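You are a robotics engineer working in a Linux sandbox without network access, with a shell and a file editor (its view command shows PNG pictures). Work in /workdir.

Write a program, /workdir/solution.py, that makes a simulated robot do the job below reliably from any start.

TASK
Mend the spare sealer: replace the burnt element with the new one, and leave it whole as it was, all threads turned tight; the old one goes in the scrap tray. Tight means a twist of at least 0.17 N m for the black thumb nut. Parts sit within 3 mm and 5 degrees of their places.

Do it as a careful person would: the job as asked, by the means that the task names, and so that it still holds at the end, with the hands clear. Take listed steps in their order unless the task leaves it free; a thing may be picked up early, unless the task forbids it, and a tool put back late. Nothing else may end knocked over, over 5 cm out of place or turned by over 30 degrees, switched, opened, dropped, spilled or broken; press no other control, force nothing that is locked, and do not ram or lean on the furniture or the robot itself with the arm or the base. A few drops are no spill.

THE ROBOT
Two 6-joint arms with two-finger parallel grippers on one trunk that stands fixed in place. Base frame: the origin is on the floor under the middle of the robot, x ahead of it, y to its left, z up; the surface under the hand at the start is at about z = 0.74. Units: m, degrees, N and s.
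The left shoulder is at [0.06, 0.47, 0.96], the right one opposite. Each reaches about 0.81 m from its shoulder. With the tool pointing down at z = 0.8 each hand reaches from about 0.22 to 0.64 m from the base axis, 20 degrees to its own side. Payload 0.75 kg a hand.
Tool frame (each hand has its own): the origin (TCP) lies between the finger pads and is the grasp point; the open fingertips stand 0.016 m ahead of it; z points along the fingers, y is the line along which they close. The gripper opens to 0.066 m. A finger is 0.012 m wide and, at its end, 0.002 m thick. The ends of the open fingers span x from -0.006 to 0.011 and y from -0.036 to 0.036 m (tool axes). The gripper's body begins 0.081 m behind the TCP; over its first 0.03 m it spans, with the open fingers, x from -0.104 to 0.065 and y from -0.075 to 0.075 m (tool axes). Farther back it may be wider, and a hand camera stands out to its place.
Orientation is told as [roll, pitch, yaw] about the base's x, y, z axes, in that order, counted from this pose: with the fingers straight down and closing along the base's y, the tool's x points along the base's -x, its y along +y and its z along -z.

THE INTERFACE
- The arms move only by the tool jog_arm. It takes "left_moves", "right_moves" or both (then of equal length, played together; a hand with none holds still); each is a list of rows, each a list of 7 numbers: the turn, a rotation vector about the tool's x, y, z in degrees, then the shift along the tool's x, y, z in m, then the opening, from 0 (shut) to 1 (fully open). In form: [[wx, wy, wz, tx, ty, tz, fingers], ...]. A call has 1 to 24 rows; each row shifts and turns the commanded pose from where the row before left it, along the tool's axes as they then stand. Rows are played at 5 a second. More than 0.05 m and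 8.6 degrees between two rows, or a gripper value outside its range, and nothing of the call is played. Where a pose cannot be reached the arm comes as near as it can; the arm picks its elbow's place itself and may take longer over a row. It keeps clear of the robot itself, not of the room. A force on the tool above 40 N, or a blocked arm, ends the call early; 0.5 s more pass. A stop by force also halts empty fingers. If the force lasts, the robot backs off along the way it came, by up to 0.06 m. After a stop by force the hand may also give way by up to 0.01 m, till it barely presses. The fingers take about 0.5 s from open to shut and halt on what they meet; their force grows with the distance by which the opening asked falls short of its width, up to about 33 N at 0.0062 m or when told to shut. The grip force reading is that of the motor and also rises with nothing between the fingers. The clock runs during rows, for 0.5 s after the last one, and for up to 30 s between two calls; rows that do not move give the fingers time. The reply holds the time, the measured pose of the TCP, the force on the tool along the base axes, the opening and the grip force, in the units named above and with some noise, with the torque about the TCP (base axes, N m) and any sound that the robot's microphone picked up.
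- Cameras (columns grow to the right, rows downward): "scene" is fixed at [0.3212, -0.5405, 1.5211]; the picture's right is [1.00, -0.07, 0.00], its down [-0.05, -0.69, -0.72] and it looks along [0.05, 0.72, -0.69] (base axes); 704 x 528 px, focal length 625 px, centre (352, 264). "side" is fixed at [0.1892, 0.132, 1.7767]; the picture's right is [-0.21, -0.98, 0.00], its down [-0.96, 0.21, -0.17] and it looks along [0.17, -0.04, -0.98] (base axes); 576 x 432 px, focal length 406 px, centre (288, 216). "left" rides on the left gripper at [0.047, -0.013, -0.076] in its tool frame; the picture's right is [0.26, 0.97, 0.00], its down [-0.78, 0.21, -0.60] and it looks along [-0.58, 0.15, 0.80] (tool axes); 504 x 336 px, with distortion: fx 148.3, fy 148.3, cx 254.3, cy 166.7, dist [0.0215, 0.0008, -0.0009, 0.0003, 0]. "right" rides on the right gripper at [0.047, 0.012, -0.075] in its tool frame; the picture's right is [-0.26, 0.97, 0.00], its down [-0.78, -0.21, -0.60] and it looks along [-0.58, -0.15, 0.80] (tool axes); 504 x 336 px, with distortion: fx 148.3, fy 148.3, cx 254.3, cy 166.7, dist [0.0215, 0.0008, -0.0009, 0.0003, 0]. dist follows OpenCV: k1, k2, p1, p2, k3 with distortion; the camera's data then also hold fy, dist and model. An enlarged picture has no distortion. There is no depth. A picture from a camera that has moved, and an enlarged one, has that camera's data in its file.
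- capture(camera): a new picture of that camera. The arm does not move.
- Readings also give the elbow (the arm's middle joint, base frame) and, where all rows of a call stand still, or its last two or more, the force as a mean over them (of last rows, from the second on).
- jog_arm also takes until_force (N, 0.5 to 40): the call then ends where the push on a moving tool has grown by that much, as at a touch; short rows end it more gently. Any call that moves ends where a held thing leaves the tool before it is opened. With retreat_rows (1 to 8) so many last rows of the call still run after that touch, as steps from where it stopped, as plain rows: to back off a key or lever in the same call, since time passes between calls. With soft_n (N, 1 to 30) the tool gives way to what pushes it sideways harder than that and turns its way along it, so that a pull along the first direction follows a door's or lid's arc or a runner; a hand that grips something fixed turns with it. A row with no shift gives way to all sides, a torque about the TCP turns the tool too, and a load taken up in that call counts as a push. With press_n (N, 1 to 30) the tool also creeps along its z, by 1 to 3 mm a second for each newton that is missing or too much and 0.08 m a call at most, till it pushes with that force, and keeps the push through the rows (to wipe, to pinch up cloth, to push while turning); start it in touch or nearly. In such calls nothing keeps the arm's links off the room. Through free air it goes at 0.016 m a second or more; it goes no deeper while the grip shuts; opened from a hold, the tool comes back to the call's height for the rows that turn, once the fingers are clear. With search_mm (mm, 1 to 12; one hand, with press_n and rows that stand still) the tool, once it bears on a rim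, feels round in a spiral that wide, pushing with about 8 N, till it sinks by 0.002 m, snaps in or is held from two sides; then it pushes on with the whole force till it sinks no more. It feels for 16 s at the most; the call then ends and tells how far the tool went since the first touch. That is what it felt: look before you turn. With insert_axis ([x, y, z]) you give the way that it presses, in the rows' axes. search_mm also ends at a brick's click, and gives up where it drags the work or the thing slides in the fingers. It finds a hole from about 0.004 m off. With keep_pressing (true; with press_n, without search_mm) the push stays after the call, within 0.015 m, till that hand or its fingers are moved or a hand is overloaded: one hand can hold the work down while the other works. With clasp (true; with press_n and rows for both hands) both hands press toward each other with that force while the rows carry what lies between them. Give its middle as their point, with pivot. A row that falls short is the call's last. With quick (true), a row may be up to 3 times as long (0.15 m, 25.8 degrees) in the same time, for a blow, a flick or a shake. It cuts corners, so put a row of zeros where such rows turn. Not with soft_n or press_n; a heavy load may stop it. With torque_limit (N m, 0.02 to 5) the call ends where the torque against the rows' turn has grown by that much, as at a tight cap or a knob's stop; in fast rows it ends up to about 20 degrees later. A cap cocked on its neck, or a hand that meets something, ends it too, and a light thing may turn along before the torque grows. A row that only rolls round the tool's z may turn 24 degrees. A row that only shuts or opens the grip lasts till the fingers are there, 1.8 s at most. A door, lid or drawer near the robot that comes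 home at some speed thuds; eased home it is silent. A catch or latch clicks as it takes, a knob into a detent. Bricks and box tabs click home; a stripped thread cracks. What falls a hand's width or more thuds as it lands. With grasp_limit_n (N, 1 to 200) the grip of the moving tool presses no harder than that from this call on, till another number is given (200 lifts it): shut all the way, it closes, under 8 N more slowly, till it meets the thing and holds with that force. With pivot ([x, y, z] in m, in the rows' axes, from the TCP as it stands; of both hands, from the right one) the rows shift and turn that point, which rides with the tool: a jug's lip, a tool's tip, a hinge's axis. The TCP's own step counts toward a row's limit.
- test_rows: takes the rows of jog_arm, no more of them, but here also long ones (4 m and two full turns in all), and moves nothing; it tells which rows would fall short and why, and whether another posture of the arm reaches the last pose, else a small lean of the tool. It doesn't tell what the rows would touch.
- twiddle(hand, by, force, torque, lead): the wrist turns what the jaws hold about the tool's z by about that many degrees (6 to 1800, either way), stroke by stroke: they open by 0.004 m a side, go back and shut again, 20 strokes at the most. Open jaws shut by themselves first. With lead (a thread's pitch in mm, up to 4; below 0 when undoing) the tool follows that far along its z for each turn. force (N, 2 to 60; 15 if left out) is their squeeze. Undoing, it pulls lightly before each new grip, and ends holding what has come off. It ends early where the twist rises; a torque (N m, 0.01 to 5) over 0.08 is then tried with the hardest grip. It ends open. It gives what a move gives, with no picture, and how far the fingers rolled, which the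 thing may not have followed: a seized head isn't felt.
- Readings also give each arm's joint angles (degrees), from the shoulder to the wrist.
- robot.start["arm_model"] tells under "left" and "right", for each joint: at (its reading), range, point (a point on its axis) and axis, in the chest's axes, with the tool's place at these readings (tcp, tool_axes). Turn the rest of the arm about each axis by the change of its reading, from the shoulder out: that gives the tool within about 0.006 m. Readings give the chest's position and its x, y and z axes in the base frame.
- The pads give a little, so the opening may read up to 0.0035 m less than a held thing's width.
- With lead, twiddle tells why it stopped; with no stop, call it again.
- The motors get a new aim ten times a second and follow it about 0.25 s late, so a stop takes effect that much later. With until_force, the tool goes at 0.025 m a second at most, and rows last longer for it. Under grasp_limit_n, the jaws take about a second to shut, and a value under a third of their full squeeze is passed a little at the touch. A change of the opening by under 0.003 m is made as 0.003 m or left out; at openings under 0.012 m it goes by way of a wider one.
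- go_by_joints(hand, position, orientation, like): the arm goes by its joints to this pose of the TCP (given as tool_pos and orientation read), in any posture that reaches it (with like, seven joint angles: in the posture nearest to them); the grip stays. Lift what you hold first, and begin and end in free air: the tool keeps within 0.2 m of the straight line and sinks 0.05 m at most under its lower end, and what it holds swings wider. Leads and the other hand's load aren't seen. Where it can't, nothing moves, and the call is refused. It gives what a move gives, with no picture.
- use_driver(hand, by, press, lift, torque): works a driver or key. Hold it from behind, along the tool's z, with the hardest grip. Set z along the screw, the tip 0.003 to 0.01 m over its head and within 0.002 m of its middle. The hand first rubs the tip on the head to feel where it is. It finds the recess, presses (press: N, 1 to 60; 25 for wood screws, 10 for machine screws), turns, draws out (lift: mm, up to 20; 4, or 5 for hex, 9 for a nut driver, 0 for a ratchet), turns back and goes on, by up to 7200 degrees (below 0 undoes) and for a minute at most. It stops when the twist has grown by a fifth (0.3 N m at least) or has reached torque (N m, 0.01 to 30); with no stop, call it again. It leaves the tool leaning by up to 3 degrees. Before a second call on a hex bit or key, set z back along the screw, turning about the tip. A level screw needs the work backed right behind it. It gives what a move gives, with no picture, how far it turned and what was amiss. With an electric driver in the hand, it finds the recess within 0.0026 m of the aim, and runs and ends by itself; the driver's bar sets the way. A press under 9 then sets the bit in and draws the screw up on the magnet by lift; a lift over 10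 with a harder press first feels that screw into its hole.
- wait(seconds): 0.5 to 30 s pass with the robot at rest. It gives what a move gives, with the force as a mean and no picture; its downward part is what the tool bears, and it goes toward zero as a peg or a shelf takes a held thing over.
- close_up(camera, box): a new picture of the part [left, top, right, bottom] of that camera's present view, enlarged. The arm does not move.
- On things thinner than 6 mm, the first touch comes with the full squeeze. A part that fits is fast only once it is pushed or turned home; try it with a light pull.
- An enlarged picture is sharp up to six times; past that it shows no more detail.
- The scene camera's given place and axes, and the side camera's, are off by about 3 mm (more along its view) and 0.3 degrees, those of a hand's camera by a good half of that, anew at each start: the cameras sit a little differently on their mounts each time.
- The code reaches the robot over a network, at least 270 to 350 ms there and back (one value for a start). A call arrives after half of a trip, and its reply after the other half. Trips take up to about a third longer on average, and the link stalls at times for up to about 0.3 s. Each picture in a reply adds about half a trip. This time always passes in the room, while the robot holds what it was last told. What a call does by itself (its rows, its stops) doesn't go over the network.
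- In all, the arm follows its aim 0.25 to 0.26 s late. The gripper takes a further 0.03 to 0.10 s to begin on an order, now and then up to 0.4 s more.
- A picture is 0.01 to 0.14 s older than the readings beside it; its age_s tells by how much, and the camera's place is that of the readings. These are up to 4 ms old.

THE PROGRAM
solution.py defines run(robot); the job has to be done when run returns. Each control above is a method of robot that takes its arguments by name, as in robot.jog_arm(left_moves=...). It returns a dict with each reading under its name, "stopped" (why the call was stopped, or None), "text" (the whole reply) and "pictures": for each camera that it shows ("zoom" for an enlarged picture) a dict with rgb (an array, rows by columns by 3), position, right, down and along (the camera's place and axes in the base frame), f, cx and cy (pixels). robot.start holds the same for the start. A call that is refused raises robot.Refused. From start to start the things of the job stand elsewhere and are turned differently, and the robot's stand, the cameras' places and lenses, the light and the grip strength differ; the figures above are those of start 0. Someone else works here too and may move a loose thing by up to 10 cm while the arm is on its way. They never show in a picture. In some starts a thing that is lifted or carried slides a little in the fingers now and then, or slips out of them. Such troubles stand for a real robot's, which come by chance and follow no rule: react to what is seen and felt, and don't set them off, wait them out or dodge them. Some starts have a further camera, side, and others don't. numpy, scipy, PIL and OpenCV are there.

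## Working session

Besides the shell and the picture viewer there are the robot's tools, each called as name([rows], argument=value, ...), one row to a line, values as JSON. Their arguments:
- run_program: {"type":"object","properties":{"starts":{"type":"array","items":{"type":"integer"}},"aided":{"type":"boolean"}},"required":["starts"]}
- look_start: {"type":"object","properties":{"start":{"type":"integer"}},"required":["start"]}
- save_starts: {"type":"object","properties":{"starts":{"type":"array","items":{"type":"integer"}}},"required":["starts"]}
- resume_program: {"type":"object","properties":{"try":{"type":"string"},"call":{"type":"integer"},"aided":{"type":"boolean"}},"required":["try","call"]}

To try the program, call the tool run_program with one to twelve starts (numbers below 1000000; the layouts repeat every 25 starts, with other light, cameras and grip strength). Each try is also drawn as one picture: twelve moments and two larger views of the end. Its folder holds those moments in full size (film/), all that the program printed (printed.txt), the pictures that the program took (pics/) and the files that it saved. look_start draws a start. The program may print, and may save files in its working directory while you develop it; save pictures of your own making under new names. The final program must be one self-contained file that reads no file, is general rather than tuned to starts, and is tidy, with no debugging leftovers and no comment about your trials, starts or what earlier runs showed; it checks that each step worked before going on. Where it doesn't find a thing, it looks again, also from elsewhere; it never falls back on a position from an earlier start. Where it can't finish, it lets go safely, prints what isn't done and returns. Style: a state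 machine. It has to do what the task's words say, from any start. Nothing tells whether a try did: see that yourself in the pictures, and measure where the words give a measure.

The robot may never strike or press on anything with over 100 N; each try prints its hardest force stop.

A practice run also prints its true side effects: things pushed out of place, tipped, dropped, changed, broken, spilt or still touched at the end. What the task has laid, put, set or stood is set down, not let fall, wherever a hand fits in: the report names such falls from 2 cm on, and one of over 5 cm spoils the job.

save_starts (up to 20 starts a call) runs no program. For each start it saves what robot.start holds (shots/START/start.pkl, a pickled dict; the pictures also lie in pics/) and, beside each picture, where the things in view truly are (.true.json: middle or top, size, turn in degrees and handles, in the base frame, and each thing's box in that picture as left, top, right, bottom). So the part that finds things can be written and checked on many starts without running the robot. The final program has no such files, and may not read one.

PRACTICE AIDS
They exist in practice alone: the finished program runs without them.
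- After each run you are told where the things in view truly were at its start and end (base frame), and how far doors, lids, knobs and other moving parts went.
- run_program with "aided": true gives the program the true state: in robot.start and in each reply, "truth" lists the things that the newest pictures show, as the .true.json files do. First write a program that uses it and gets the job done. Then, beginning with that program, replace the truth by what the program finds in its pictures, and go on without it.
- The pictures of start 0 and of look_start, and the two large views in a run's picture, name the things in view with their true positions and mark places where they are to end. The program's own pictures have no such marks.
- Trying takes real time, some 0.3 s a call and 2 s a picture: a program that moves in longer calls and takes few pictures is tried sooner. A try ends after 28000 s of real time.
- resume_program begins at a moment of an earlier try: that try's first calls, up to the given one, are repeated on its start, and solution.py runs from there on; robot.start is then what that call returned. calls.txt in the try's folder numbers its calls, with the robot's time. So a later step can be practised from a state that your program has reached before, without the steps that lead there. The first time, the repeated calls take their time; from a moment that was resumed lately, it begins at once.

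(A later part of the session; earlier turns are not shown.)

```bash
cd /workdir && cat src/d_arm.py src/e_scene.py
```

```text
# ---------------------------------------------------------------- the arms

def read_pose(position, angles):
    return frame(Rotation.from_euler("xyz", angles, degrees=True).as_matrix() * (-1, 1, -1), position)


class Chain:
    """The six joints of one arm; angles in radians."""

    SAG = np.array([0, 1.54, 1.42, 5.0, 3.5, 0]) * DEG
    PLAY = np.array([0.23, 0.12, 0.19, 0.11, 0.11, 0.29]) * DEG
    DRAG = np.array([0, 0.79, 0.68, 0, 0, 0]) * DEG

    def __init__(self, start, hand):
        model = start["arm_model"][hand]
        self.used = [i for i, a in enumerate(model["axis"]) if np.linalg.norm(a) > 0.5]
        chest = frame(np.array(start["chest axes"]).T, start["chest position"])
        self.at = np.array(model["at"])[self.used] * DEG
        self.range = np.array(model["range"])[self.used] * DEG
        self.points = apply(chest, np.array(model["point"])[self.used])
        self.axes = unit(np.array(model["axis"])[self.used] @ chest[:3, :3].T)
        self.tool = chest @ frame(Rotation.from_matrix(np.array(model["tool_axes"]).T).as_matrix(), model["tcp"])
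        self.shoulder = self.points[1]

    def links(self, q):
        T, axes, points = np.eye(4), [], []
        for axis, point, angle in zip(self.axes, self.points, q - self.at):
            axes.append(T[:3, :3] @ axis)
            points.append(apply(T, point))
            T = T @ spin(axis * angle, point)
        return T @ self.tool, np.array(axes), np.array(points)

    def pose(self, q):
        return self.links(q)[0]

    def trail(self, q):
        """By how much each joint sags under gravity, and the play that friction gives it to either side."""
        T, axes, points = self.links(q)
        masses = ((0.5, 1, (points[1] + points[2]) / 2), (0.7, 3, (points[2] + points[4]) / 2), (1.0, 5, apply(T, -0.11 * EZ)))
        load = sum(m * np.cross(axes, at - points)[:, 2] * (np.arange(6) <= last) for m, last, at in masses)
        return self.SAG * load, self.PLAY + self.DRAG * np.abs(load)

    def solve(self, goal, q):
        """Joint angles near q for this pose, and whether they reach it."""
        for _ in range(30):
            T, axes, points = self.links(q)
            miss = np.r_[goal[:3, 3] - T[:3, 3], cv2.Rodrigues(goal[:3, :3] @ T[:3, :3].T)[0].ravel()]
            if np.abs(miss).max() < 2e-5:
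                return q, True
            J = np.vstack([np.cross(axes, T[:3, 3] - points).T, axes.T])
            d = np.linalg.solve(J.T @ J + 1e-6 * np.eye(6), J.T @ miss)
            q = q + d * min(1.0, 0.6 / np.abs(d).max())
        return q, False

    def posture(self, goal):
        """Joint angles for this pose with the elbow up, and the degrees to spare at the tightest joint (below 0: none)."""
        wrist = apply(goal, -0.2 * EZ) - self.shoulder
        beyond = (np.linalg.norm(wrist) - 0.61) / MM
        if beyond > 0:
            return None, -10 - beyond / 5
        toward = np.arctan2(wrist[1], wrist[0])
        roll = (heading(goal) - toward) % (2 * np.pi) - np.pi
        up = np.sign(self.axes[0, 2])
        q, solved = self.solve(goal, np.array([up * toward, 0.5, 1.2, 0, 1.3, -up * roll]))
        spare = min(*(q - self.range[:, 0]), *(self.range[:, 1] - q), (q[2] - 18 * DEG) / 2, q[4] - 7 * DEG)
        return (q, spare / DEG) if solved else (None, -10)


class Arm:
    """One arm. Poses are true ones: the readings corrected by what the hand's camera has shown.

    Friction lets each joint trail its command, so the command is led by that play in the joint's direction.
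    """

    def __init__(self, link, hand):
        self.link, self.hand, self.side = link, hand, 1 if hand == "left" else -1
        self.chain = Chain(link.state, hand)
        self.error = np.zeros(12)
        self.told_mount = inv(self.chain.tool) @ View(link.robot.start["pictures"][hand]).pose
        self.mount = self.told_mount
        self.home = pointing_down(np.array([0.26, 0.44 * self.side, 1.0]), np.pi)
        self.opening, self.load = self.width, None
        self.bias = np.zeros(6)
        self.anchor()

    def anchor(self):
        """Rows are relative, so give the arm one absolute command: to stay where it is."""
        self.aim, self.way = self.joints, np.zeros(6)
        T = self.order()
        position = T[:3, 3].round(4)
        angles = Rotation.from_matrix(T[:3, :3] * (-1, 1, -1)).as_euler("xyz", degrees=True).round(1)
        self.link.call("go_by_joints", hand=self.hand, position=position.tolist(), orientation=angles.tolist(),
                       like=self.reading("joint angles").tolist())
        self.command = read_pose(position, angles)

    def order(self):
        """The command that holds the joints at their aim."""
        sag, play = self.chain.trail(self.aim)
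        T = self.chain.pose(self.aim + sag + self.way * play)
        return frame(turn(self.bias[3:]) @ T[:3, :3], T[:3, 3] + self.bias[:3])

    def reading(self, name):
        return np.array(self.link.state[f"{self.hand}_{name}"])

    @property
    def width(self):
        return float(self.reading("grip_width")) / MM

    @property
    def joints(self):
        T = read_pose(self.reading("tool_pos"), self.reading("orientation"))
        return self.chain.solve(T, self.reading("joint angles")[self.chain.used] * DEG)[0]

    def pose_at(self, q, error=None):
        error = self.error if error is None else error
        return self.chain.pose(q + error[:6]) @ twist(error[6:])

    @property
    def pose(self):
        return self.pose_at(self.joints)

    def posture(self, T):
        """Joint angles for this true pose, or None, and the degrees to spare."""
        q, spare = self.chain.posture(T @ inv(twist(self.error[6:])))
        return q - self.error[:6] if spare > 0 else None, spare

    def joints_for(self, poses):
        path, q = [], self.aim + self.error[:6]
        for T in poses:
            q, solved = self.chain.solve(T @ inv(twist(self.error[6:])), q)
            if not solved:
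                raise Trouble(f"the {self.hand} hand cannot reach there")
            path.append(q - self.error[:6])
        return path

    def row(self, q, opening):
        self.way = np.clip(self.way + 8 * (q - self.aim) / self.chain.trail(q)[1], -1, 1)
        self.aim, self.opening = q, opening
        d = untwist(inv(self.command) @ self.order())
        w, t = (d[3:] / DEG).round(2), d[:3].round(4)
        self.command = self.command @ twist(np.r_[t, w * DEG])
        return [*w.tolist(), *t.tolist(), float(np.clip(opening / OPENING, 0, 1))]

    def play_rows(self, steps, **options):
        """Play (joints, opening in mm) steps; returns why the robot stopped early, if it did."""
        for i in range(0, len(steps), 24):
            rows = [self.row(q, opening) for q, opening in steps[i:i + 24]]
            reply = self.link.call("jog_arm", **{self.hand + "_moves": rows}, **options)
            if reply["stopped"] or "out of reach" in reply["text"]:
                self.anchor()
                return reply["stopped"] or "out of reach"
        return None

    def sweep(self, postures, pace=30):
        """Joint angles that run evenly through these postures, pace mm a row at the most."""
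        path = []
        for a, b in zip(postures, postures[1:]):
            poses = [self.chain.pose(a + (b - a) * s) for s in np.linspace(0, 1, 5)]
            d = np.array([untwist(inv(A) @ B) for A, B in zip(poses, poses[1:])])
            n = int(4 * max(np.linalg.norm(d[:, :3], axis=1).max() / (pace * MM), np.linalg.norm(d[:, 3:], axis=1).max() / (6.5 * DEG))) + 1
            path += [a + (b - a) * (i + 1) / n for i in range(n)]
        return path

    def learn(self):
        """After a move through free air: go on from where the joints are, and put what they missed by down to bias."""
        q = self.joints
        T, axes, points = self.chain.links(q)
        short, play = self.aim - q, self.chain.trail(q)[1]
        way = np.where(np.abs(self.way) == 1, self.way, np.clip(self.way + short / play, -1, 1))
        rest = short - (way - self.way) * play
        self.bias += 0.2 * np.r_[rest @ np.cross(axes, T[:3, 3] - points), rest @ axes]
        self.aim, self.way = q, way

    def follow(self, path, opening=None, hold=1, free=True):
        opening = self.opening if opening is None else opening
        stopped = self.play_rows([(q, opening) for q in path + path[-1:] * hold])
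        if stopped:
            raise Trouble(f"the {self.hand} hand was stopped: {stopped}")
        if free:
            self.learn()

    def move(self, *goals, pace=10, **how):
        """Straight lines through the goals, pace mm a row."""
        poses = [self.pose_at(self.aim)]
        for T in goals:
            poses += between(poses[-1], T, pace * MM, 6.5 * DEG)
        self.follow(self.joints_for(poses[1:]), **how)

    def grip(self, opening, force=200):
        self.play_rows([(self.aim, opening)] * 2, grasp_limit_n=force)

    def settle(self, T, points=((0, 0, 0.012),), within=1.0, tries=5):
        """Correct until these points of the tool lie within so many mm of where T puts them (height counts half)."""
        for n in range(tries + 1):
            miss = np.linalg.norm((apply(self.pose, points) - apply(T, points)) * (1, 1, 0.5), axis=1).max() / MM
            if miss < within * (1 + 0.15 * n) or n == tries:
                return miss
            self.move(T, pace=5)

    def look(self, points=()):
        """The hand camera's whole view, then a close-up of each of these points that it shows."""
        whole = np.array([504.0, 336])
        views = [self.view(np.r_[0, 0, whole])]
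        for point in points:
            P = apply(inv(views[0].pose), point)
            centre, size = views[0].pixels(P), whole / np.clip(32 * P[2], 1.5, 6)
            if views[0].sees(centre + np.array([(0, 0), (-6, 0), (6, 0), (0, -6), (0, 6)])).any():
                corner = np.clip(centre - size / 2, 0, whole - size)
                views.append(self.view(np.r_[corner, corner + size]))
        return views

    def view(self, box):
        view = self.link.picture(self.hand, box)
        view.joints = self.chain.solve(view.pose @ inv(self.told_mount), self.joints)[0]
        view.pose = self.pose_at(view.joints) @ self.mount
        for side in (-1, 1):
            view.hide(apply(inv(self.mount), finger_corners(self.width, side)))
        return view

    def fit_mount(self):
        """Find the camera's true place on the hand from the outline of the fingertips."""
        T, cov = inv(self.told_mount), spread(2.5, 2.5, 2.5, 0.02, 0.02, 0.02)
        for opening in (20, OPENING):
            self.grip(opening)
            self.link.call("wait", seconds=0.5)
            view = self.link.picture(self.hand, (189, 110, 315, 194))
            fit = Fit([view], T, lambda eye: finger_edges(self.width), cov, reach=13)
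            if fit.share < 0.6:
                return False
            T, cov = fit.T, fit.cov
        self.mount = inv(T)
        return True


class Link:
    """The robot and its latest readings."""

    def __init__(self, robot):
        self.robot, self.state = robot, dict(robot.start)
        self.fixed = {name: pic["rgb"].shape[1::-1] for name, pic in robot.start["pictures"].items() if name not in HANDS}

    def call(self, control, **arguments):
        try:
            reply = getattr(self.robot, control)(**arguments)
        except self.robot.Refused as why:
            raise Trouble(f"{control} was refused: {why}")
        self.state.update(reply)
        return reply

    def picture(self, camera, box):
        return View(self.call("close_up", camera=camera, box=[float(v) for v in box])["pictures"]["zoom"])


# ---------------------------------------------------------------- what is where

class Bearings:
    """A Kalman filter on both arms' errors (joint offsets, and a drifting rest at the tool) and the sealer's place."""

    DRIFT = np.diag(spread(1.2, 1.2, 1.2, 0.3, 0.3, 0.3))
    LOOSE = np.array([15 * MM, 15 * MM, 4 * DEG]) ** 2

    def __init__(self, arms, sealer):
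        self.arms, self.sealer, self.seen_at = arms, sealer, {}
        self.x = np.zeros(27)
        self.P = np.diag(np.r_[np.tile(np.r_[np.full(6, (2.5 * DEG) ** 2), self.DRIFT], 2), self.LOOSE])

    def doubt(self, mm, degrees):
        """The sealer may have shifted by about this much."""
        self.P[24:, 24:] += np.diag([mm * MM, mm * MM, degrees * DEG]) ** 2

    def move_sealer(self, T):
        self.x[24:] = T[0, 3], T[1, 3], heading(T)
        self.sealer.local = flat(*self.x[24:])
        self.P[24:], self.P[:, 24:] = 0, 0
        self.P[24:, 24:] = np.diag(self.LOOSE)

    def expect(self, arm, q, x):
        """The sealer's pose in the camera, and how it changes with the state."""
        k = 12 * self.arms.index(arm)
        def pose(x):
            return inv(arm.pose_at(q, x[k:k + 12]) @ arm.mount) @ flat(*x[24:])
        T, H = pose(x), np.zeros((6, 27))
        for i in [*range(k, k + 12), 24, 25, 26]:
            H[:, i] = untwist(inv(T) @ pose(x + 1e-4 * np.eye(27)[i])) / 1e-4
        return T, H

    def sight(self, arm, views, model, guess=None):
        """Fit the sealer in these views of a hand's camera and learn from it; False if it is not there."""
        self.doubt(0.3, 0.1)
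        q, k = views[0].joints, 12 * self.arms.index(arm)
        keep = np.ones(27)
        keep[k + 6:k + 12] = 0.95 * np.exp(-np.linalg.norm(q - self.seen_at.get(arm.hand, q)) / (40 * DEG))
        x, P = self.x * keep, self.P * np.outer(keep, keep)
        P[k + 6:k + 12, k + 6:k + 12] += np.diag(self.DRIFT * (1 - keep[k + 6] ** 2))
        T, H = self.expect(arm, q, x)
        prior = 4 * H @ P @ H.T + spread(2, 2, 1, 0.3, 0.3, 0.5)
        if guess is None:
            fit = Fit(views, T, model, prior)
        else:
            fit = Fit(views, inv(views[0].pose) @ guess, model, prior, reach=13)
        if fit.share < 0.55 or fit.hits < 30:
            return False
        best = x
        for _ in range(3):
            T, H = self.expect(arm, q, best)
            gain = P @ H.T @ np.linalg.inv(H @ P @ H.T + 2 * fit.cov + spread(0.1, 0.1, 0.1, 0.05, 0.03, 0.03))
            best = x + gain @ (untwist(inv(T) @ fit.T) + H @ (best - x))
        self.x, self.P, self.seen_at[arm.hand] = best, P - gain @ H @ P, q
        self.sealer.local = flat(*best[24:])
        for i, each in enumerate(self.arms):
            each.error = best[12 * i:12 * i + 12]
        for view in views:
            view.pose = arm.pose_at(q) @ arm.mount
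        return True



class Thing:
    """How a thing looks and where it is believed to be: local is its pose on its holder (a hand, the sealer or none)."""

    def __init__(self, name, box, edges, pattern, marks=(), seat=None):
        self.name, self.box, self.edges, self.pattern, self.seat = name, np.array(box, float), edges, pattern, seat
        self.marks = np.reshape(marks, (-1, 3)) * MM
        self.wire, self.corners, self.is_nut = wire(box), wire(box, 999), box is NUT
        self.holder, self.local = None, seat

    @property
    def pose(self):
        return self.local if self.holder is None else self.holder.pose @ self.local

    def put(self, T, holder=None):
        self.holder, self.local = holder, T if holder is None else inv(holder.pose) @ T


class Scene:
    """The things of the job, kept up to date from the cameras."""

    LYING = spread(5, 5, 3, 1, 1.5, 3)
    HELD = spread(3, 2, 2, 1.5, 3, 1.5)

    def __init__(self, link, arms):
        def strip(name, box, edges, colour, plates, seat):
            holes = [(end * STUD_X, 0, box[1][2]) for end in (-1, 1)]
            return Thing(name, box, edges, strip_pattern(box, colour, plates), holes, shift(z=seat * MM))

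        self.link = link
        self.sealer = Thing("sealer", BODY, self.sealer_edges, self.sealer_pattern)
        self.rest = Thing("strip rest", REST, rest_edges, rest_pattern)
        self.tray = Thing("scrap tray", TRAY, tray_edges, tray_pattern)
        self.cover = strip("cover", COVER, cover_edges, ORANGE, -1, COVER_SEAT)
        self.burnt = strip("burnt element", ELEMENT, element_edges, WOOD, 1, ELEMENT_SEAT)
        self.new = strip("new element", ELEMENT, element_edges, WHITE, -1, ELEMENT_SEAT)
        self.nuts = [Thing(name, NUT, nut_edges, nut_pattern, (0, 0, 14), shift(x * MM, 0, NUT_SEAT * MM))
                     for name, x in (("front nut", STUD_X), ("rear nut", -STUD_X))]
        self.parts = [self.cover, self.burnt, self.new, *self.nuts]
        for part in (self.cover, self.burnt, *self.nuts):
            part.holder = self.sealer
        self.bearings = Bearings(arms, self.sealer)

    def mounted(self, part):
        return part.holder is self.sealer

    def sealer_pattern(self, eye):
        S = [body_pattern(eye)] + [spots(nut.seat[0, 3] / MM + np.array([-7, 7]), (-4, 4), 81, BLACK) for nut in self.nuts if self.mounted(nut)]
        return np.vstack(S + [spots(range(-75, 76, 25), (-5, 5), 66.5, ORANGE)] * self.mounted(self.cover))

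    def sealer_edges(self, eye, without=None):
        """The body with whatever shows on top of it at present."""
        top = [strip for strip in (self.cover, self.burnt, self.new) if self.mounted(strip)][:1]
        E = np.vstack([body_edges(eye)] + [placed(strip.edges, strip.local)(eye) for strip in top if strip is not without])
        for nut in self.nuts:
            x = nut.seat[0, 3]
            if not self.mounted(nut):
                E = np.vstack([E, placed(stud_edges, shift(x))(eye)])
                continue
            T = shift(x, 0, nut.local[2, 3])
            E = np.vstack([unhidden(E, eye, [nut.box + T[:3, 3] / MM])] + [placed(nut_edges, T)(eye)] * (nut is not without))
        return unhidden(E, eye, [CHEEKS, PRESS_ARM])

    def fit(self, thing, views, T, prior):
        """The thing's pose near T if these views show it there, else None."""
        if thing.is_nut:
            prior = prior * np.diag([1, 1, 1, 1, 1, 1e-4])
        best = None
        for x, y in [(0, 0), (0, 1), (0, -1), (1, 0), (-1, 0), (1, 1), (1, -1), (-1, 1), (-1, -1)]:
            guess = T @ shift(x * (5 if thing.is_nut else 9) * MM, y * 5 * MM)
            fit = Fit(views, inv(views[0].pose) @ guess, thing.edges, prior)
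            if best is None or fit.hits > best.hits:
                best = fit
            sharp = (np.diag(best.cov)[:2] < 0.3 * np.diag(prior)[:2]).all()
            if sharp and best.share > 0.85:
                break
        return views[0].pose @ best.T if sharp and best.share > 0.55 and best.hits > 12 else None

    def watch(self, arm, thing):
        """Look from where the hand is, and learn the places of its load, the sealer and the thing; False if that is not there."""
        load = arm.load
        views = arm.look([P for each in (thing, load) if each for P in apply(each.pose, each.marks)])
        if load:
            T = self.fit(load, views, load.pose, self.HELD)
            self.load_seen = T is not None
            if self.load_seen:
                load.put(T, arm)
            for view in views:
                view.hide(apply(inv(view.pose) @ load.pose, load.corners))
        sighted = self.bearings.sight(arm, views, lambda eye: self.sealer_edges(eye, thing))
        if thing is self.sealer or (self.mounted(thing) and not sighted):
            return sighted
        T = self.fit(thing, views, thing.pose, self.LYING)
        if T is not None:
            thing.put(flat(*T[:2, 3], heading(thing.pose), T[2, 3]) if thing.is_nut else unrolled(T), thing.holder)
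        return T is not None

    def fixed_views(self):
        return [self.link.picture(camera, (0, 0) + size) for camera, size in self.link.fixed.items()]

    def candidates(self, thing, views, span, turns, near=None):
        """Poses within span (m) and turns (degrees) of the believed one that have the thing's colours, the best first."""
        T = thing.pose if near is None else near
        yaws = heading(T) + np.arange(-turns, turns + 1, 2) * DEG * (not thing.is_nut)
        step = (4 if thing.seat is None else 3) * MM
        found = [each for view in views for each in locate([view], thing.pattern, T[:2, 3], (span, span), np.unique(yaws), T[2, 3], step, 3)]
        return [T for score, T in sorted(found, key=lambda each: -each[0]) if score > 0.25]

    def search(self, arm, thing, near=None):
        """Seek a thing in the hand camera's whole view; True if it was found."""
        views = arm.look()
        for T in self.candidates(thing, views, 0.13, 24, near):
            if thing is self.sealer:
                self.bearings.move_sealer(T)
                if self.bearings.sight(arm, views, thing.edges, T):
                    return True
                continue
            before = thing.local
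            thing.put(T, thing.holder)
            if self.watch(arm, thing):
                return True
            thing.local = before
        return False
```

```bash
cd /workdir && cat src/f_room.py dev/debug.py mk.py
```

```text
# ---------------------------------------------------------------- keeping clear

NUT_GRIP = np.array([3.5, 0, 11]) * MM
TRAVEL_HEIGHT = TABLE + 89 * MM
ROOMY, CRAMPED = 12, 4


def pick(options):
    """Of tuples that begin with a margin: the first roomy one, or else the best; None if even that is cramped."""
    best = None
    for option in filter(None, options):
        if option[0] >= ROOMY:
            return option
        if option[0] > (best[0] if best else CRAMPED):
            best = option
    return best


def box_distance(P, boxes):
    boxes = np.array(boxes)[:, :, None] * MM
    outside = np.maximum(np.maximum(boxes[:, 0] - P, P - boxes[:, 1]), 0)
    return np.sqrt((outside ** 2).sum(-1).min())


def line_distance(P, a, b):
    along = np.clip((P - a) @ (b - a) / np.sum((b - a) ** 2), 0, 1)
    return np.linalg.norm(P - a - along[:, None] * (b - a), axis=1).min()


def nut_grasp(underside, yaw, lean):
    """The tool pose that holds an upright nut with the fingertips' lowest corner 4.5 mm above its underside."""
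    return pointing_down(underside + EZ * (4.5 + 4.5 * np.cos(lean) + 5 * abs(np.sin(lean))) * MM, yaw, lean, NUT_GRIP)


def holds(part):
    """Tool poses in the part's frame by which it can be held, the best first.

    A strip is taken off its middle, so that the hand's camera sees one hole from above and the other between the fingers.
    """
    if part.is_nut:
        return [nut_grasp(np.zeros(3), 0, lean * DEG) for lean in (0, -10, 10, -20, 20, -29, 29, 38)]
    return [pointing_down(np.array([x, 0, part.box[1, 2] - 7 + 5 * abs(np.sin(lean))]) * MM, 0, lean, (0.004, 0, 0.0155))
            for xs in ((42, 28), (12, 60)) for lean in np.array([0, 10, 20, -10, 30, 38]) * DEG for x in xs]


def gape(part):
    """The opening (mm) with which the fingers pass the part."""
    return 2 * part.box[1, 1] + 13


class Room:
    """Keeps the hands, their loads and the forearms off the sealer, the leaflet behind it and the loose things."""

    HAND = (((-16, -76, -98), (16, 76, -69)), ((16, -25, -98), (65, 25, -70)),
            ((-104, -24, -135), (-20, 24, -88)), ((-30, -30, -230), (30, 30, -96)))
    CORNERS = np.vstack([wire(box, 999) for box in HAND])
    FINGERS = ((-4, 10, 6, 8, 16), (-7, 12, 10, 0, 8), (-11, 13, 17, -12, 0), (-16, 17, 22, -26, -12), (-28, 25, 26, -69, -26))
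    RAISED = frame(turn(-115 * DEG * EY), (-159 * MM, 0, 100 * MM))
    TALL = np.vstack([wire(CHEEKS), apply(RAISED, wire(((0, -16, -8), (295, 16, 35)))),
                      apply(RAISED, wire(((85, -8, -33), (240, 8, -8)))),
                      [(x * MM, (175 + 0.7 * z) * MM, z * MM) for x in range(-250, 300, 25) for z in range(0, 270, 25)]])
    BARE = np.vstack([wire(BODY), wire(((-110, -5, 48), (110, 5, 60)))] + [wire(((x - 2, -2, 60), (x + 2, 2, 78))) for x in (-STUD_X, STUD_X)])
    RAILS = np.vstack([wire(rail, 6) for rail in RAILS])
    STAND = np.array([(x, y, z) for x, z in ((0.13, 0.82), (0.178, 0.82), (0.178, 0.79)) for y in np.arange(-0.6, 0.6, 0.015)])

    def __init__(self, scene):
        self.scene, self.sealer = scene, scene.sealer

    def fingers(self, opening):
        return [((x0, -opening / 2 - y, z0), (x1, opening / 2 + y, z1)) for x0, x1, y, z0, z1 in self.FINGERS]

    def clearance(self, arm, q, opening):
        T, axes, points = arm.chain.links(q + arm.error[:6])
        T = T @ twist(arm.error[6:])
        here = inv(T) @ self.sealer.pose
        tall, stand = apply(here, self.TALL), apply(inv(T), self.STAND)
        low = [self.BARE] + [apply(part.seat, part.wire) for part in self.scene.parts if self.scene.mounted(part)]
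        found = [box_distance(np.vstack([tall, stand, apply(here, np.vstack(low))]), self.HAND),
                 box_distance(np.vstack([tall, stand]), self.fingers(opening)) + 6 * MM,
                 apply(T, self.CORNERS)[:, 2].min() - TABLE - 22 * MM]
        if arm.load:
            found.append(box_distance(apply(inv(arm.load.local), np.vstack([tall, stand])), [arm.load.box]))
        _, shoulder, elbow, middle, wrist, _ = points
        motor, tall = -arm.side * 11 * MM * axes[4], apply(self.sealer.pose, self.TALL)
        links = ((shoulder, elbow, 45), (elbow, elbow + 0.15 * (middle - elbow), 48), (elbow, middle, 28), (middle + motor, wrist + motor, 38))
        return min(found + [line_distance(tall, a, b) - radius * MM for a, b, radius in links])

    def margin(self, arm, opening, *poses):
        """The room (mm) that the arm has at these poses; a degree that a joint has to spare counts as about 2 mm."""
        found = []
        for T in poses:
            q, spare = arm.posture(T)
            if q is None:
                return 2 * spare
            found += [2 + 2 * spare, self.clearance(arm, q, opening) / MM]
        return min(found)

    def lowest(self, arm, T):
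        """The height of the lowest point of the fingertips and their load, with the tool at T."""
        P = [apply(T, (0.004, 0, 0.016))]
        if arm.load:
            P += list(apply(T @ arm.load.local, arm.load.corners))
        return np.min(P, 0)[2]

    def above(self, arm, T):
        """T, raised to where the hand and its load pass over everything but the press arm."""
        return shift(z=max(0.0, TRAVEL_HEIGHT - self.lowest(arm, T))) @ T

    def route(self, arm, goal, opening):
        """Joint angles on a clear way to the goal."""
        start, end = arm.pose_at(arm.aim), arm.posture(goal)[0]
        if end is None:
            raise Trouble(f"the {arm.hand} hand cannot reach there")
        floor = min(self.lowest(arm, start), self.lowest(arm, goal), TRAVEL_HEIGHT) - 4 * MM
        margin = min(ROOMY * MM, *[self.clearance(arm, q, opening) - 2 * MM for q in (arm.aim, end)])
        away = self.sealer.pose[:3, :3]
        for detour in ((0, 0, 0), (0, 0, 30), (30, -30, 10), (0, -60, 10), (60, 0, 10), (60, -60, 20), (0, -120, 20), (50, -150, 50)):
            stops = [arm.posture(shift(*away @ detour * MM) @ T)[0] for T in (start, goal)] if any(detour) else []
            for vias in [[q] for q in stops] + [stops]:
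                if all(q is not None for q in vias):
                    path = arm.sweep([arm.aim, *vias, end])
                    if all(self.lowest(arm, arm.pose_at(q)) > floor and self.clearance(arm, q, opening) > margin for q in path):
                        return path
        raise Trouble(f"there is no clear way for the {arm.hand} hand")

    def travel(self, arm, goal, opening=None):
        opening = arm.opening if opening is None or arm.load else opening
        arm.follow(self.route(arm, goal, max(opening, arm.width)), opening)

    def vantages(self, arm, target, distance):
        """Poses from which the hand's camera sees the target from the robot's side, the most upright first."""
        home = np.arctan2(*(arm.chain.shoulder - target)[1::-1]) % (2 * np.pi)
        for lean in np.array([10, 20, 30, 0, 40, 50, -15, 60]) * DEG:
            for share in (0.3, 0.0, 0.6, 1.0, -0.5, -1.0):
                eye = arm.mount[:3, 3] + distance * unit((-0.18, 0, 1))
                T = self.above(arm, pointing_down(target, np.pi + share * (home - np.pi), lean, eye))
                if self.margin(arm, OPENING, T, shift(0.015, 0, 0) @ T) > ROOMY:
                    yield T
                    break

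    def standoff(self, arm, T, opening):
        """A clear pose some way above T."""
        for step in (0, 0, 45), (20, 0, 40), (10, -30, 35), (40, 0, 25), (0, 0, 20), (20, -20, 15):
            above = shift(*self.sealer.pose[:3, :3] @ step * MM) @ T
            if self.margin(arm, opening, above) > ROOMY:
                return above
        return T

    def strokes(self, arm, nut):
        """Ways to turn a nut: merit, lean, and the tool's yaws from the clockwise end on."""
        point = nut.pose[:3, 3]
        yaws = np.arctan2(*(arm.chain.shoulder - point)[1::-1]) + np.arange(-175, 176, 6.25) * DEG
        for lean in np.array([0, 10, -10, 20, -20, 29, -29, 36, -36, 42]) * DEG:
            best, run = [], []
            for yaw in yaws:
                T = nut_grasp(point, yaw, lean)
                run = run + [yaw] if self.margin(arm, gape(nut), T, self.above(arm, T)) > ROOMY else []
                best = max(best, run, key=len)
            trim = max(0, (len(best) - 29) // 2)
            best = np.array(best[trim:len(best) - trim])
            if len(best) > 4:
                yield np.ptp(best) - abs(lean), lean, best

    def turned(self, arm, part, T):
        """The poses that look just like T, those that suit the arm best first."""
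        if part.is_nut:
            home = np.arctan2(*(arm.chain.shoulder - T[:3, 3])[1::-1])
            return [flat(*T[:2, 3], home + d * DEG, T[2, 3]) for d in sorted(range(-165, 181, 15), key=abs)]
        return sorted([T, T @ spin(np.pi * EZ)], key=lambda each: -arm.side * each[1, 0])

    def neighbours(self, part):
        """Points on the sealer's body and on the parts that lie about, but this one."""
        loose = [each for each in self.scene.parts if each is not part and not self.scene.mounted(each)]
        return np.vstack([apply(each.pose, each.wire) for each in loose + [self.sealer]])

    def access(self, arm, part, T, hold):
        """The margin with which the hand comes down on the part at T, or with it."""
        tool, rest, tray = T @ hold, self.scene.rest, self.scene.tray
        P = np.vstack([self.neighbours(part), apply(tray.pose, tray.wire), apply(rest.pose, self.RAILS)])
        fingers = box_distance(apply(inv(tool), P), self.fingers(gape(part) - 4)) / MM
        return min(3 * fingers + 1, self.margin(arm, gape(part), tool, shift(z=max(0.0, TRAVEL_HEIGHT - T[2, 3])) @ tool))

    def spot(self, arm, part, hold, goal, now):
        """The margin and the pose, in the goal's frame, of a free spot for the part that suits this hold; or None."""
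        if goal is self.scene.tray:
            return self.tray_spot(arm, part, hold, now)
        if goal is self.sealer:
            spots = [part.seat]
        else:
            xs, ys, z = ((20, -20, 35, -35, 0), (-4, 8, 25), 5) if part.is_nut else ((0, 15, -15), (42, 34, 27, -42), 16)
            others, apart = self.neighbours(part), (14 if part.is_nut else 7) * MM
            spots = [shift(x * MM, y * MM, z * MM) for y in ys for x in xs]
            spots = [T for T in spots if box_distance(apply(inv(goal.pose @ T), others), [part.box]) > apart]
        return pick((self.access(arm, part, T, hold), inv(goal.pose) @ T) for spot in spots
                    for T in self.turned(arm, part, goal.pose @ spot) if part.is_nut or T[:3, 0] @ now[:3, 0] > -0.3)

    def tray_spot(self, arm, part, hold, now):
        """The tray lies at the edge of the reach, so search for the tilt and the least height that get the strip into it."""
        tray = self.scene.tray
        facing = np.eye(4) if tray.pose[:3, 0] @ now[:3, 0] > 0 else spin(np.pi * EZ)

        def rate(p):
            T = twist(np.r_[p[:2] * MM, 0, p[3:] * DEG]) @ facing
            corners = apply(T, part.corners) / MM
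            T = shift(z=(8 + abs(p[2]) - corners[:, 2].min()) * MM) @ T
            inside = (np.array([132, 34.5]) - np.abs(corners[:, :2])).min()
            fall = T[2, 3] / MM - 4
            margin = min(self.access(arm, part, tray.pose @ T, hold), 1.5 * inside, 2 * (42 - fall), 20)
            return margin - 0.15 * fall - np.clip(fall - 15, 0, 7), T

        chance, p = np.random.default_rng(0), np.array([0.0, 2, 3, 8, 0, 0])
        best = rate(p)
        for width in np.geomspace(8, 1, 150):
            q = p + width * chance.normal(size=6) * (1, 1, 1, 1, 0.4, 0.4)
            other = rate(q)
            if other[0] > best[0]:
                p, best = q, other
            if best[0] < -6 * width:
                break
        return pick([best])

    def ways(self, arms, part, goal):
        """Ways to take the part so that it can be brought to the goal: margin, arm, hold, and the part's pose turned to suit."""
        arms = sorted(arms, key=lambda arm: np.linalg.norm(arm.chain.shoulder - (part.pose + goal.pose)[:3, 3] / 2))
        for hold in holds(part):
            for arm in arms:
                start = pick((self.access(arm, part, T, hold), T) for T in self.turned(arm, part, part.pose))
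                end = start and self.spot(arm, part, hold, goal, start[1])
                if end:
                    yield min(start[0], end[0]), arm, hold, start[1]

# ---- development hooks
import pickle, time, os
np.set_printoptions(precision=2, suppress=True, linewidth=170)
DBG = dict(n=0, k=0, log=[], fits=[])
DBG['f'] = open('dbg.txt', 'w', buffering=1)
def say(*a): print(f"[{DBG['n']}]", *a, file=DBG['f'])
def truth(name): return [t for t in DBG.get('truth', []) if name in t['name']]
_call = Link.call
def call(self, control, **k):
    r = _call(self, control, **k); DBG['n'] += 1
    if r.get('truth') and r.get('pictures'): DBG['truth'] = r['truth']
    DBG['log'].append((DBG['n'], control, k, {a: b for a, b in r.items() if a not in ('pictures', 'text', 'truth')}))
    if r.get('stopped') or 'out of reach' in r['text'] or 'sound' in r['text']: say('  !!', r.get('stopped'), [l for l in r['text'].split('\n') if not l.startswith(('left_', 'right_', 'chest', 'time_s')) and 'joints allow' not in l])
    return r
Link.call = call
_picture = Link.picture
def picture(self, camera, box):
    v = _picture(self, camera, box); v.n = DBG['n']; v.camera = camera; v.told = v.pose.copy(); return v
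Link.picture = picture
def overlay(v, T, E, img=None):
    img = (255 * (v.rgb / 255.) ** .75).astype(np.uint8) if img is None else img
    e, uv, n, ok = match(v, T, E, 2)
    p = v.pixels(apply(T, e[:, :3])); good = ok & (np.abs(((p - uv) * n).sum(1)) < 1)
    for a, m, g in zip(p, n, good):
        t = np.array([-m[1], m[0]]) * 1.2
        cv2.line(img, tuple(((a - t) * 16).astype(int).tolist()), tuple(((a + t) * 16).astype(int).tolist()), (0, 255, 0) if g else (255, 0, 255), 1, cv2.LINE_AA, 4)
    return img
_fit = Fit.__init__
def fit_init(self, views, T, model, prior, *a, **k):
    _fit(self, views, T, model, prior, *a, **k); DBG['k'] += 1
    name = getattr(model, '__name__', 'm')
    self.dbg = (views, model, name); DBG['last'] = self
def save_fit(self, tag):
    views, model, name = self.dbg; name = tag
    DBG['fits'].append(dict(name=name, n=[v.n for v in views], T=self.T, share=self.share, hits=self.hits, pose=views[0].pose.copy(), clear=[cv2.imencode('.png', v.clear)[1] for v in views]))
    E = model(inv(self.T)[:3, 3]); im = np.hstack([cv2.resize(overlay(v, self.T, E), (504, 332)) for v in views])
    cv2.putText(im, f"{views[0].n} {name} {self.share:.2f} {self.hits:.0f}", (4, 14), 0, 0.5, (255, 255, 0), 1)
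    cv2.imwrite(f"fit{views[0].n:04d}_{tag.split()[0]}.jpg", im[..., ::-1], [1, 88])
Fit.__init__ = fit_init
def mmdeg(x): return np.r_[x[:3] / MM, x[3:] / DEG]
_sight = Bearings.sight
def sight(self, arm, views, model, guess=None):
    before = inv(self.sealer.pose) @ arm.pose
    ok = _sight(self, arm, views, model, guess); f = DBG['last']; after = inv(self.sealer.pose) @ arm.pose
    save_fit(f, 'sealer'); say('  sight', arm.hand, ok, f'{f.share:.2f} {f.hits:.0f} corr', r1((after[:3, 3] - before[:3, 3]) / MM), r1(untwist(after @ inv(before))[3:] / DEG), 'S', r1(self.x[24:] / [MM, MM, DEG]))
    return ok
Bearings.sight = sight
DBG['joints'] = []
_follow = Arm.follow
def follow(self, path, opening=None, hold=1, free=True):
    _follow(self, path, opening, hold, False); q = self.joints
    DBG['joints'].append((self.hand, free, q, self.chain.solve(self.command, q)[0], self.way.copy(), self.aim.copy()))
    if free: self.learn()
    A, B = self.pose_at(q), self.pose_at(path[-1])
    if DBG.get('moves'): say('  move', self.hand, len(path), 'miss', (apply(A, (0, 0, .012)) - apply(B, (0, 0, .012))) / MM, untwist(A @ inv(B))[3:] / DEG, 'q', (q / DEG).round())
Arm.follow = follow
def dump(): pickle.dump((DBG['log'], DBG['fits'], DBG['joints']), open('log.pkl', 'wb'))

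def r1(x): return '(' + ' '.join(f'{v:.1f}' for v in x) + ')'
_sfit = Scene.fit
def sfit(self, thing, views, T, prior):
    made = []; init = Fit.__init__
    def spy(f, *a, **k): init(f, *a, **k); made.append(f)
    Fit.__init__ = spy
    try: out = _sfit(self, thing, views, T, prior)
    finally: Fit.__init__ = init
    f = max(made, key=lambda f: f.hits); save_fit(f, thing.name); P = views[0].pose @ f.T
    say('  see', thing.name, 'held' if isinstance(thing.holder, Arm) else '', out is not None, f'{f.share:.2f} {f.hits:.0f} n{len(made)} moved', r1(mmdeg(untwist(inv(T) @ P))), 'sd', r1(mmdeg(np.sqrt(np.diag(f.cov)))[:3]), 'onS', r1((inv(self.sealer.pose) @ P)[:3, 3] / MM))
    return out
Scene.fit = sfit
def brief(): return '; '.join(f"{t['name'].split()[-1] if 'element' not in t['name'] else t['name'][:3]} {r1(np.array(t['centre']) / MM)} {t.get('yaw')} {t.get('tilt')}" for t in DBG.get('truth', []) if 'centre' in t and any(k in t['name'] for k in ('nut', 'cover', 'element')))
def snapshot(job):
    s = job.scene; T = [s.sealer, s.rest, s.tray] + s.parts; H = [None] + job.arms + T
    return dict(x=s.bearings.x, P=s.bearings.P, seen=s.bearings.seen_at, things=[(H.index(t.holder), t.local) for t in T], left=len(job.tasks), arm=job.arms.index(job.arm),
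                arms=[dict(mount=a.mount, told_mount=a.told_mount, error=a.error, opening=a.opening, bias=a.bias, aim=a.aim, way=a.way, command=a.command, load=H.index(a.load)) for a in job.arms], missing=[H.index(t) for t in job.missing])
def wrap(name):
    f = getattr(Job, name)
    def g(self):
        say('STATE', name, [(p.name, g.name) for p, g in self.tasks[:1]], f"t={self.link.state['time_s']:.0f}")
        if self.surveyed and not self.uncalibrated: pickle.dump(snapshot(self), open(f"snap{DBG['n']:04d}.pkl", 'wb'))
        if name == DBG.get('stop') or len(self.tasks) == DBG.get('stop'): raise KeyboardInterrupt
        try: f(self)
        except Trouble as e: say('TROUBLE', e); raise
        finally:
            if DBG.get('truth'): say('  truth', brief())
    g.__name__ = name; setattr(Job, name, g)
for name in 'survey calibrate search undo take set_down fit tighten back_off inspect give_up'.split():
    if hasattr(Job, name): wrap(name)
def run(robot):
    import traceback
    try:
        if 'SNAP' in globals():
            import base64
            d = pickle.loads(base64.b64decode(SNAP)); DBG['n'] = SNAP_N
            robot.start['arm_model'] = d['arm_model']; keep = Arm.anchor; Arm.anchor = lambda self: None
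            robot.start['pictures'] = {**{k: dict(v, rgb=np.zeros(v['rgb'], np.uint8)) for k, v in d['pictures'].items()}}
            job = Job(robot); Arm.anchor = keep; s = job.scene; T = [s.sealer, s.rest, s.tray] + s.parts; H = [None] + job.arms + T
            s.bearings.x, s.bearings.P, s.bearings.seen_at = d['x'], d['P'], d['seen']
            for t, (h, l) in zip(T, d['things']): t.holder, t.local = H[h], l
            for a, v in zip(job.arms, d['arms']): a.__dict__.update(v); a.load = H[v['load']]
            job.tasks = job.tasks[len(job.tasks) - d['left']:]; job.arm = job.arms[d['arm']]; job.surveyed, job.uncalibrated, job.missing = True, [], [H[i] for i in d['missing']]
        else:
            pickle.dump(dict(arm_model=robot.start['arm_model'], pictures={k: dict(v, rgb=v['rgb'].shape) for k, v in robot.start['pictures'].items()}), open('start.pkl', 'wb'))
            job = Job(robot)
        (EXPERIMENT if 'EXPERIMENT' in globals() else Job.run)(job)
    except KeyboardInterrupt: pass
    except Exception: say(traceback.format_exc()); print(traceback.format_exc()[-400:])
    finally: dump(); say('END')
#!/usr/bin/env python
"""mk.py [run call] [extra.py] [stop=..]: build the debug solution, optionally resuming from a snapshot"""
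import sys,glob,pickle,base64,os
src=''.join(open(f).read() for f in sorted(glob.glob('/workdir/src/*.py')))
a=sys.argv[1:]
if a[:1]==['final']: open('/workdir/solution.py','w').write(src); sys.exit()
src+=open('/workdir/dev/debug.py').read()
if a and a[0].startswith('runs/'):
    d=pickle.load(open(f'{a[0]}/snap{int(a[1]):04d}.pkl','rb')); st=a[0]+'/start.pkl'
    if not os.path.exists(st): st=sorted(glob.glob('runs/*_'+a[0].split('_')[-1]+'/start.pkl'))[-1]
    d.update(pickle.load(open(st,'rb')))
    src+=f"\nSNAP_N={int(a[1])}\nSNAP={base64.b64encode(pickle.dumps(d))!r}\n"; a=a[2:]
for x in a:
    src+=f"\nDBG['{x.split('=')[0]}']={x.split('=')[1]}\n" if '=' in x else '\n'+open(x).read()
open('/workdir/solution.py','w').write(src); compile(src,'s','exec')
```

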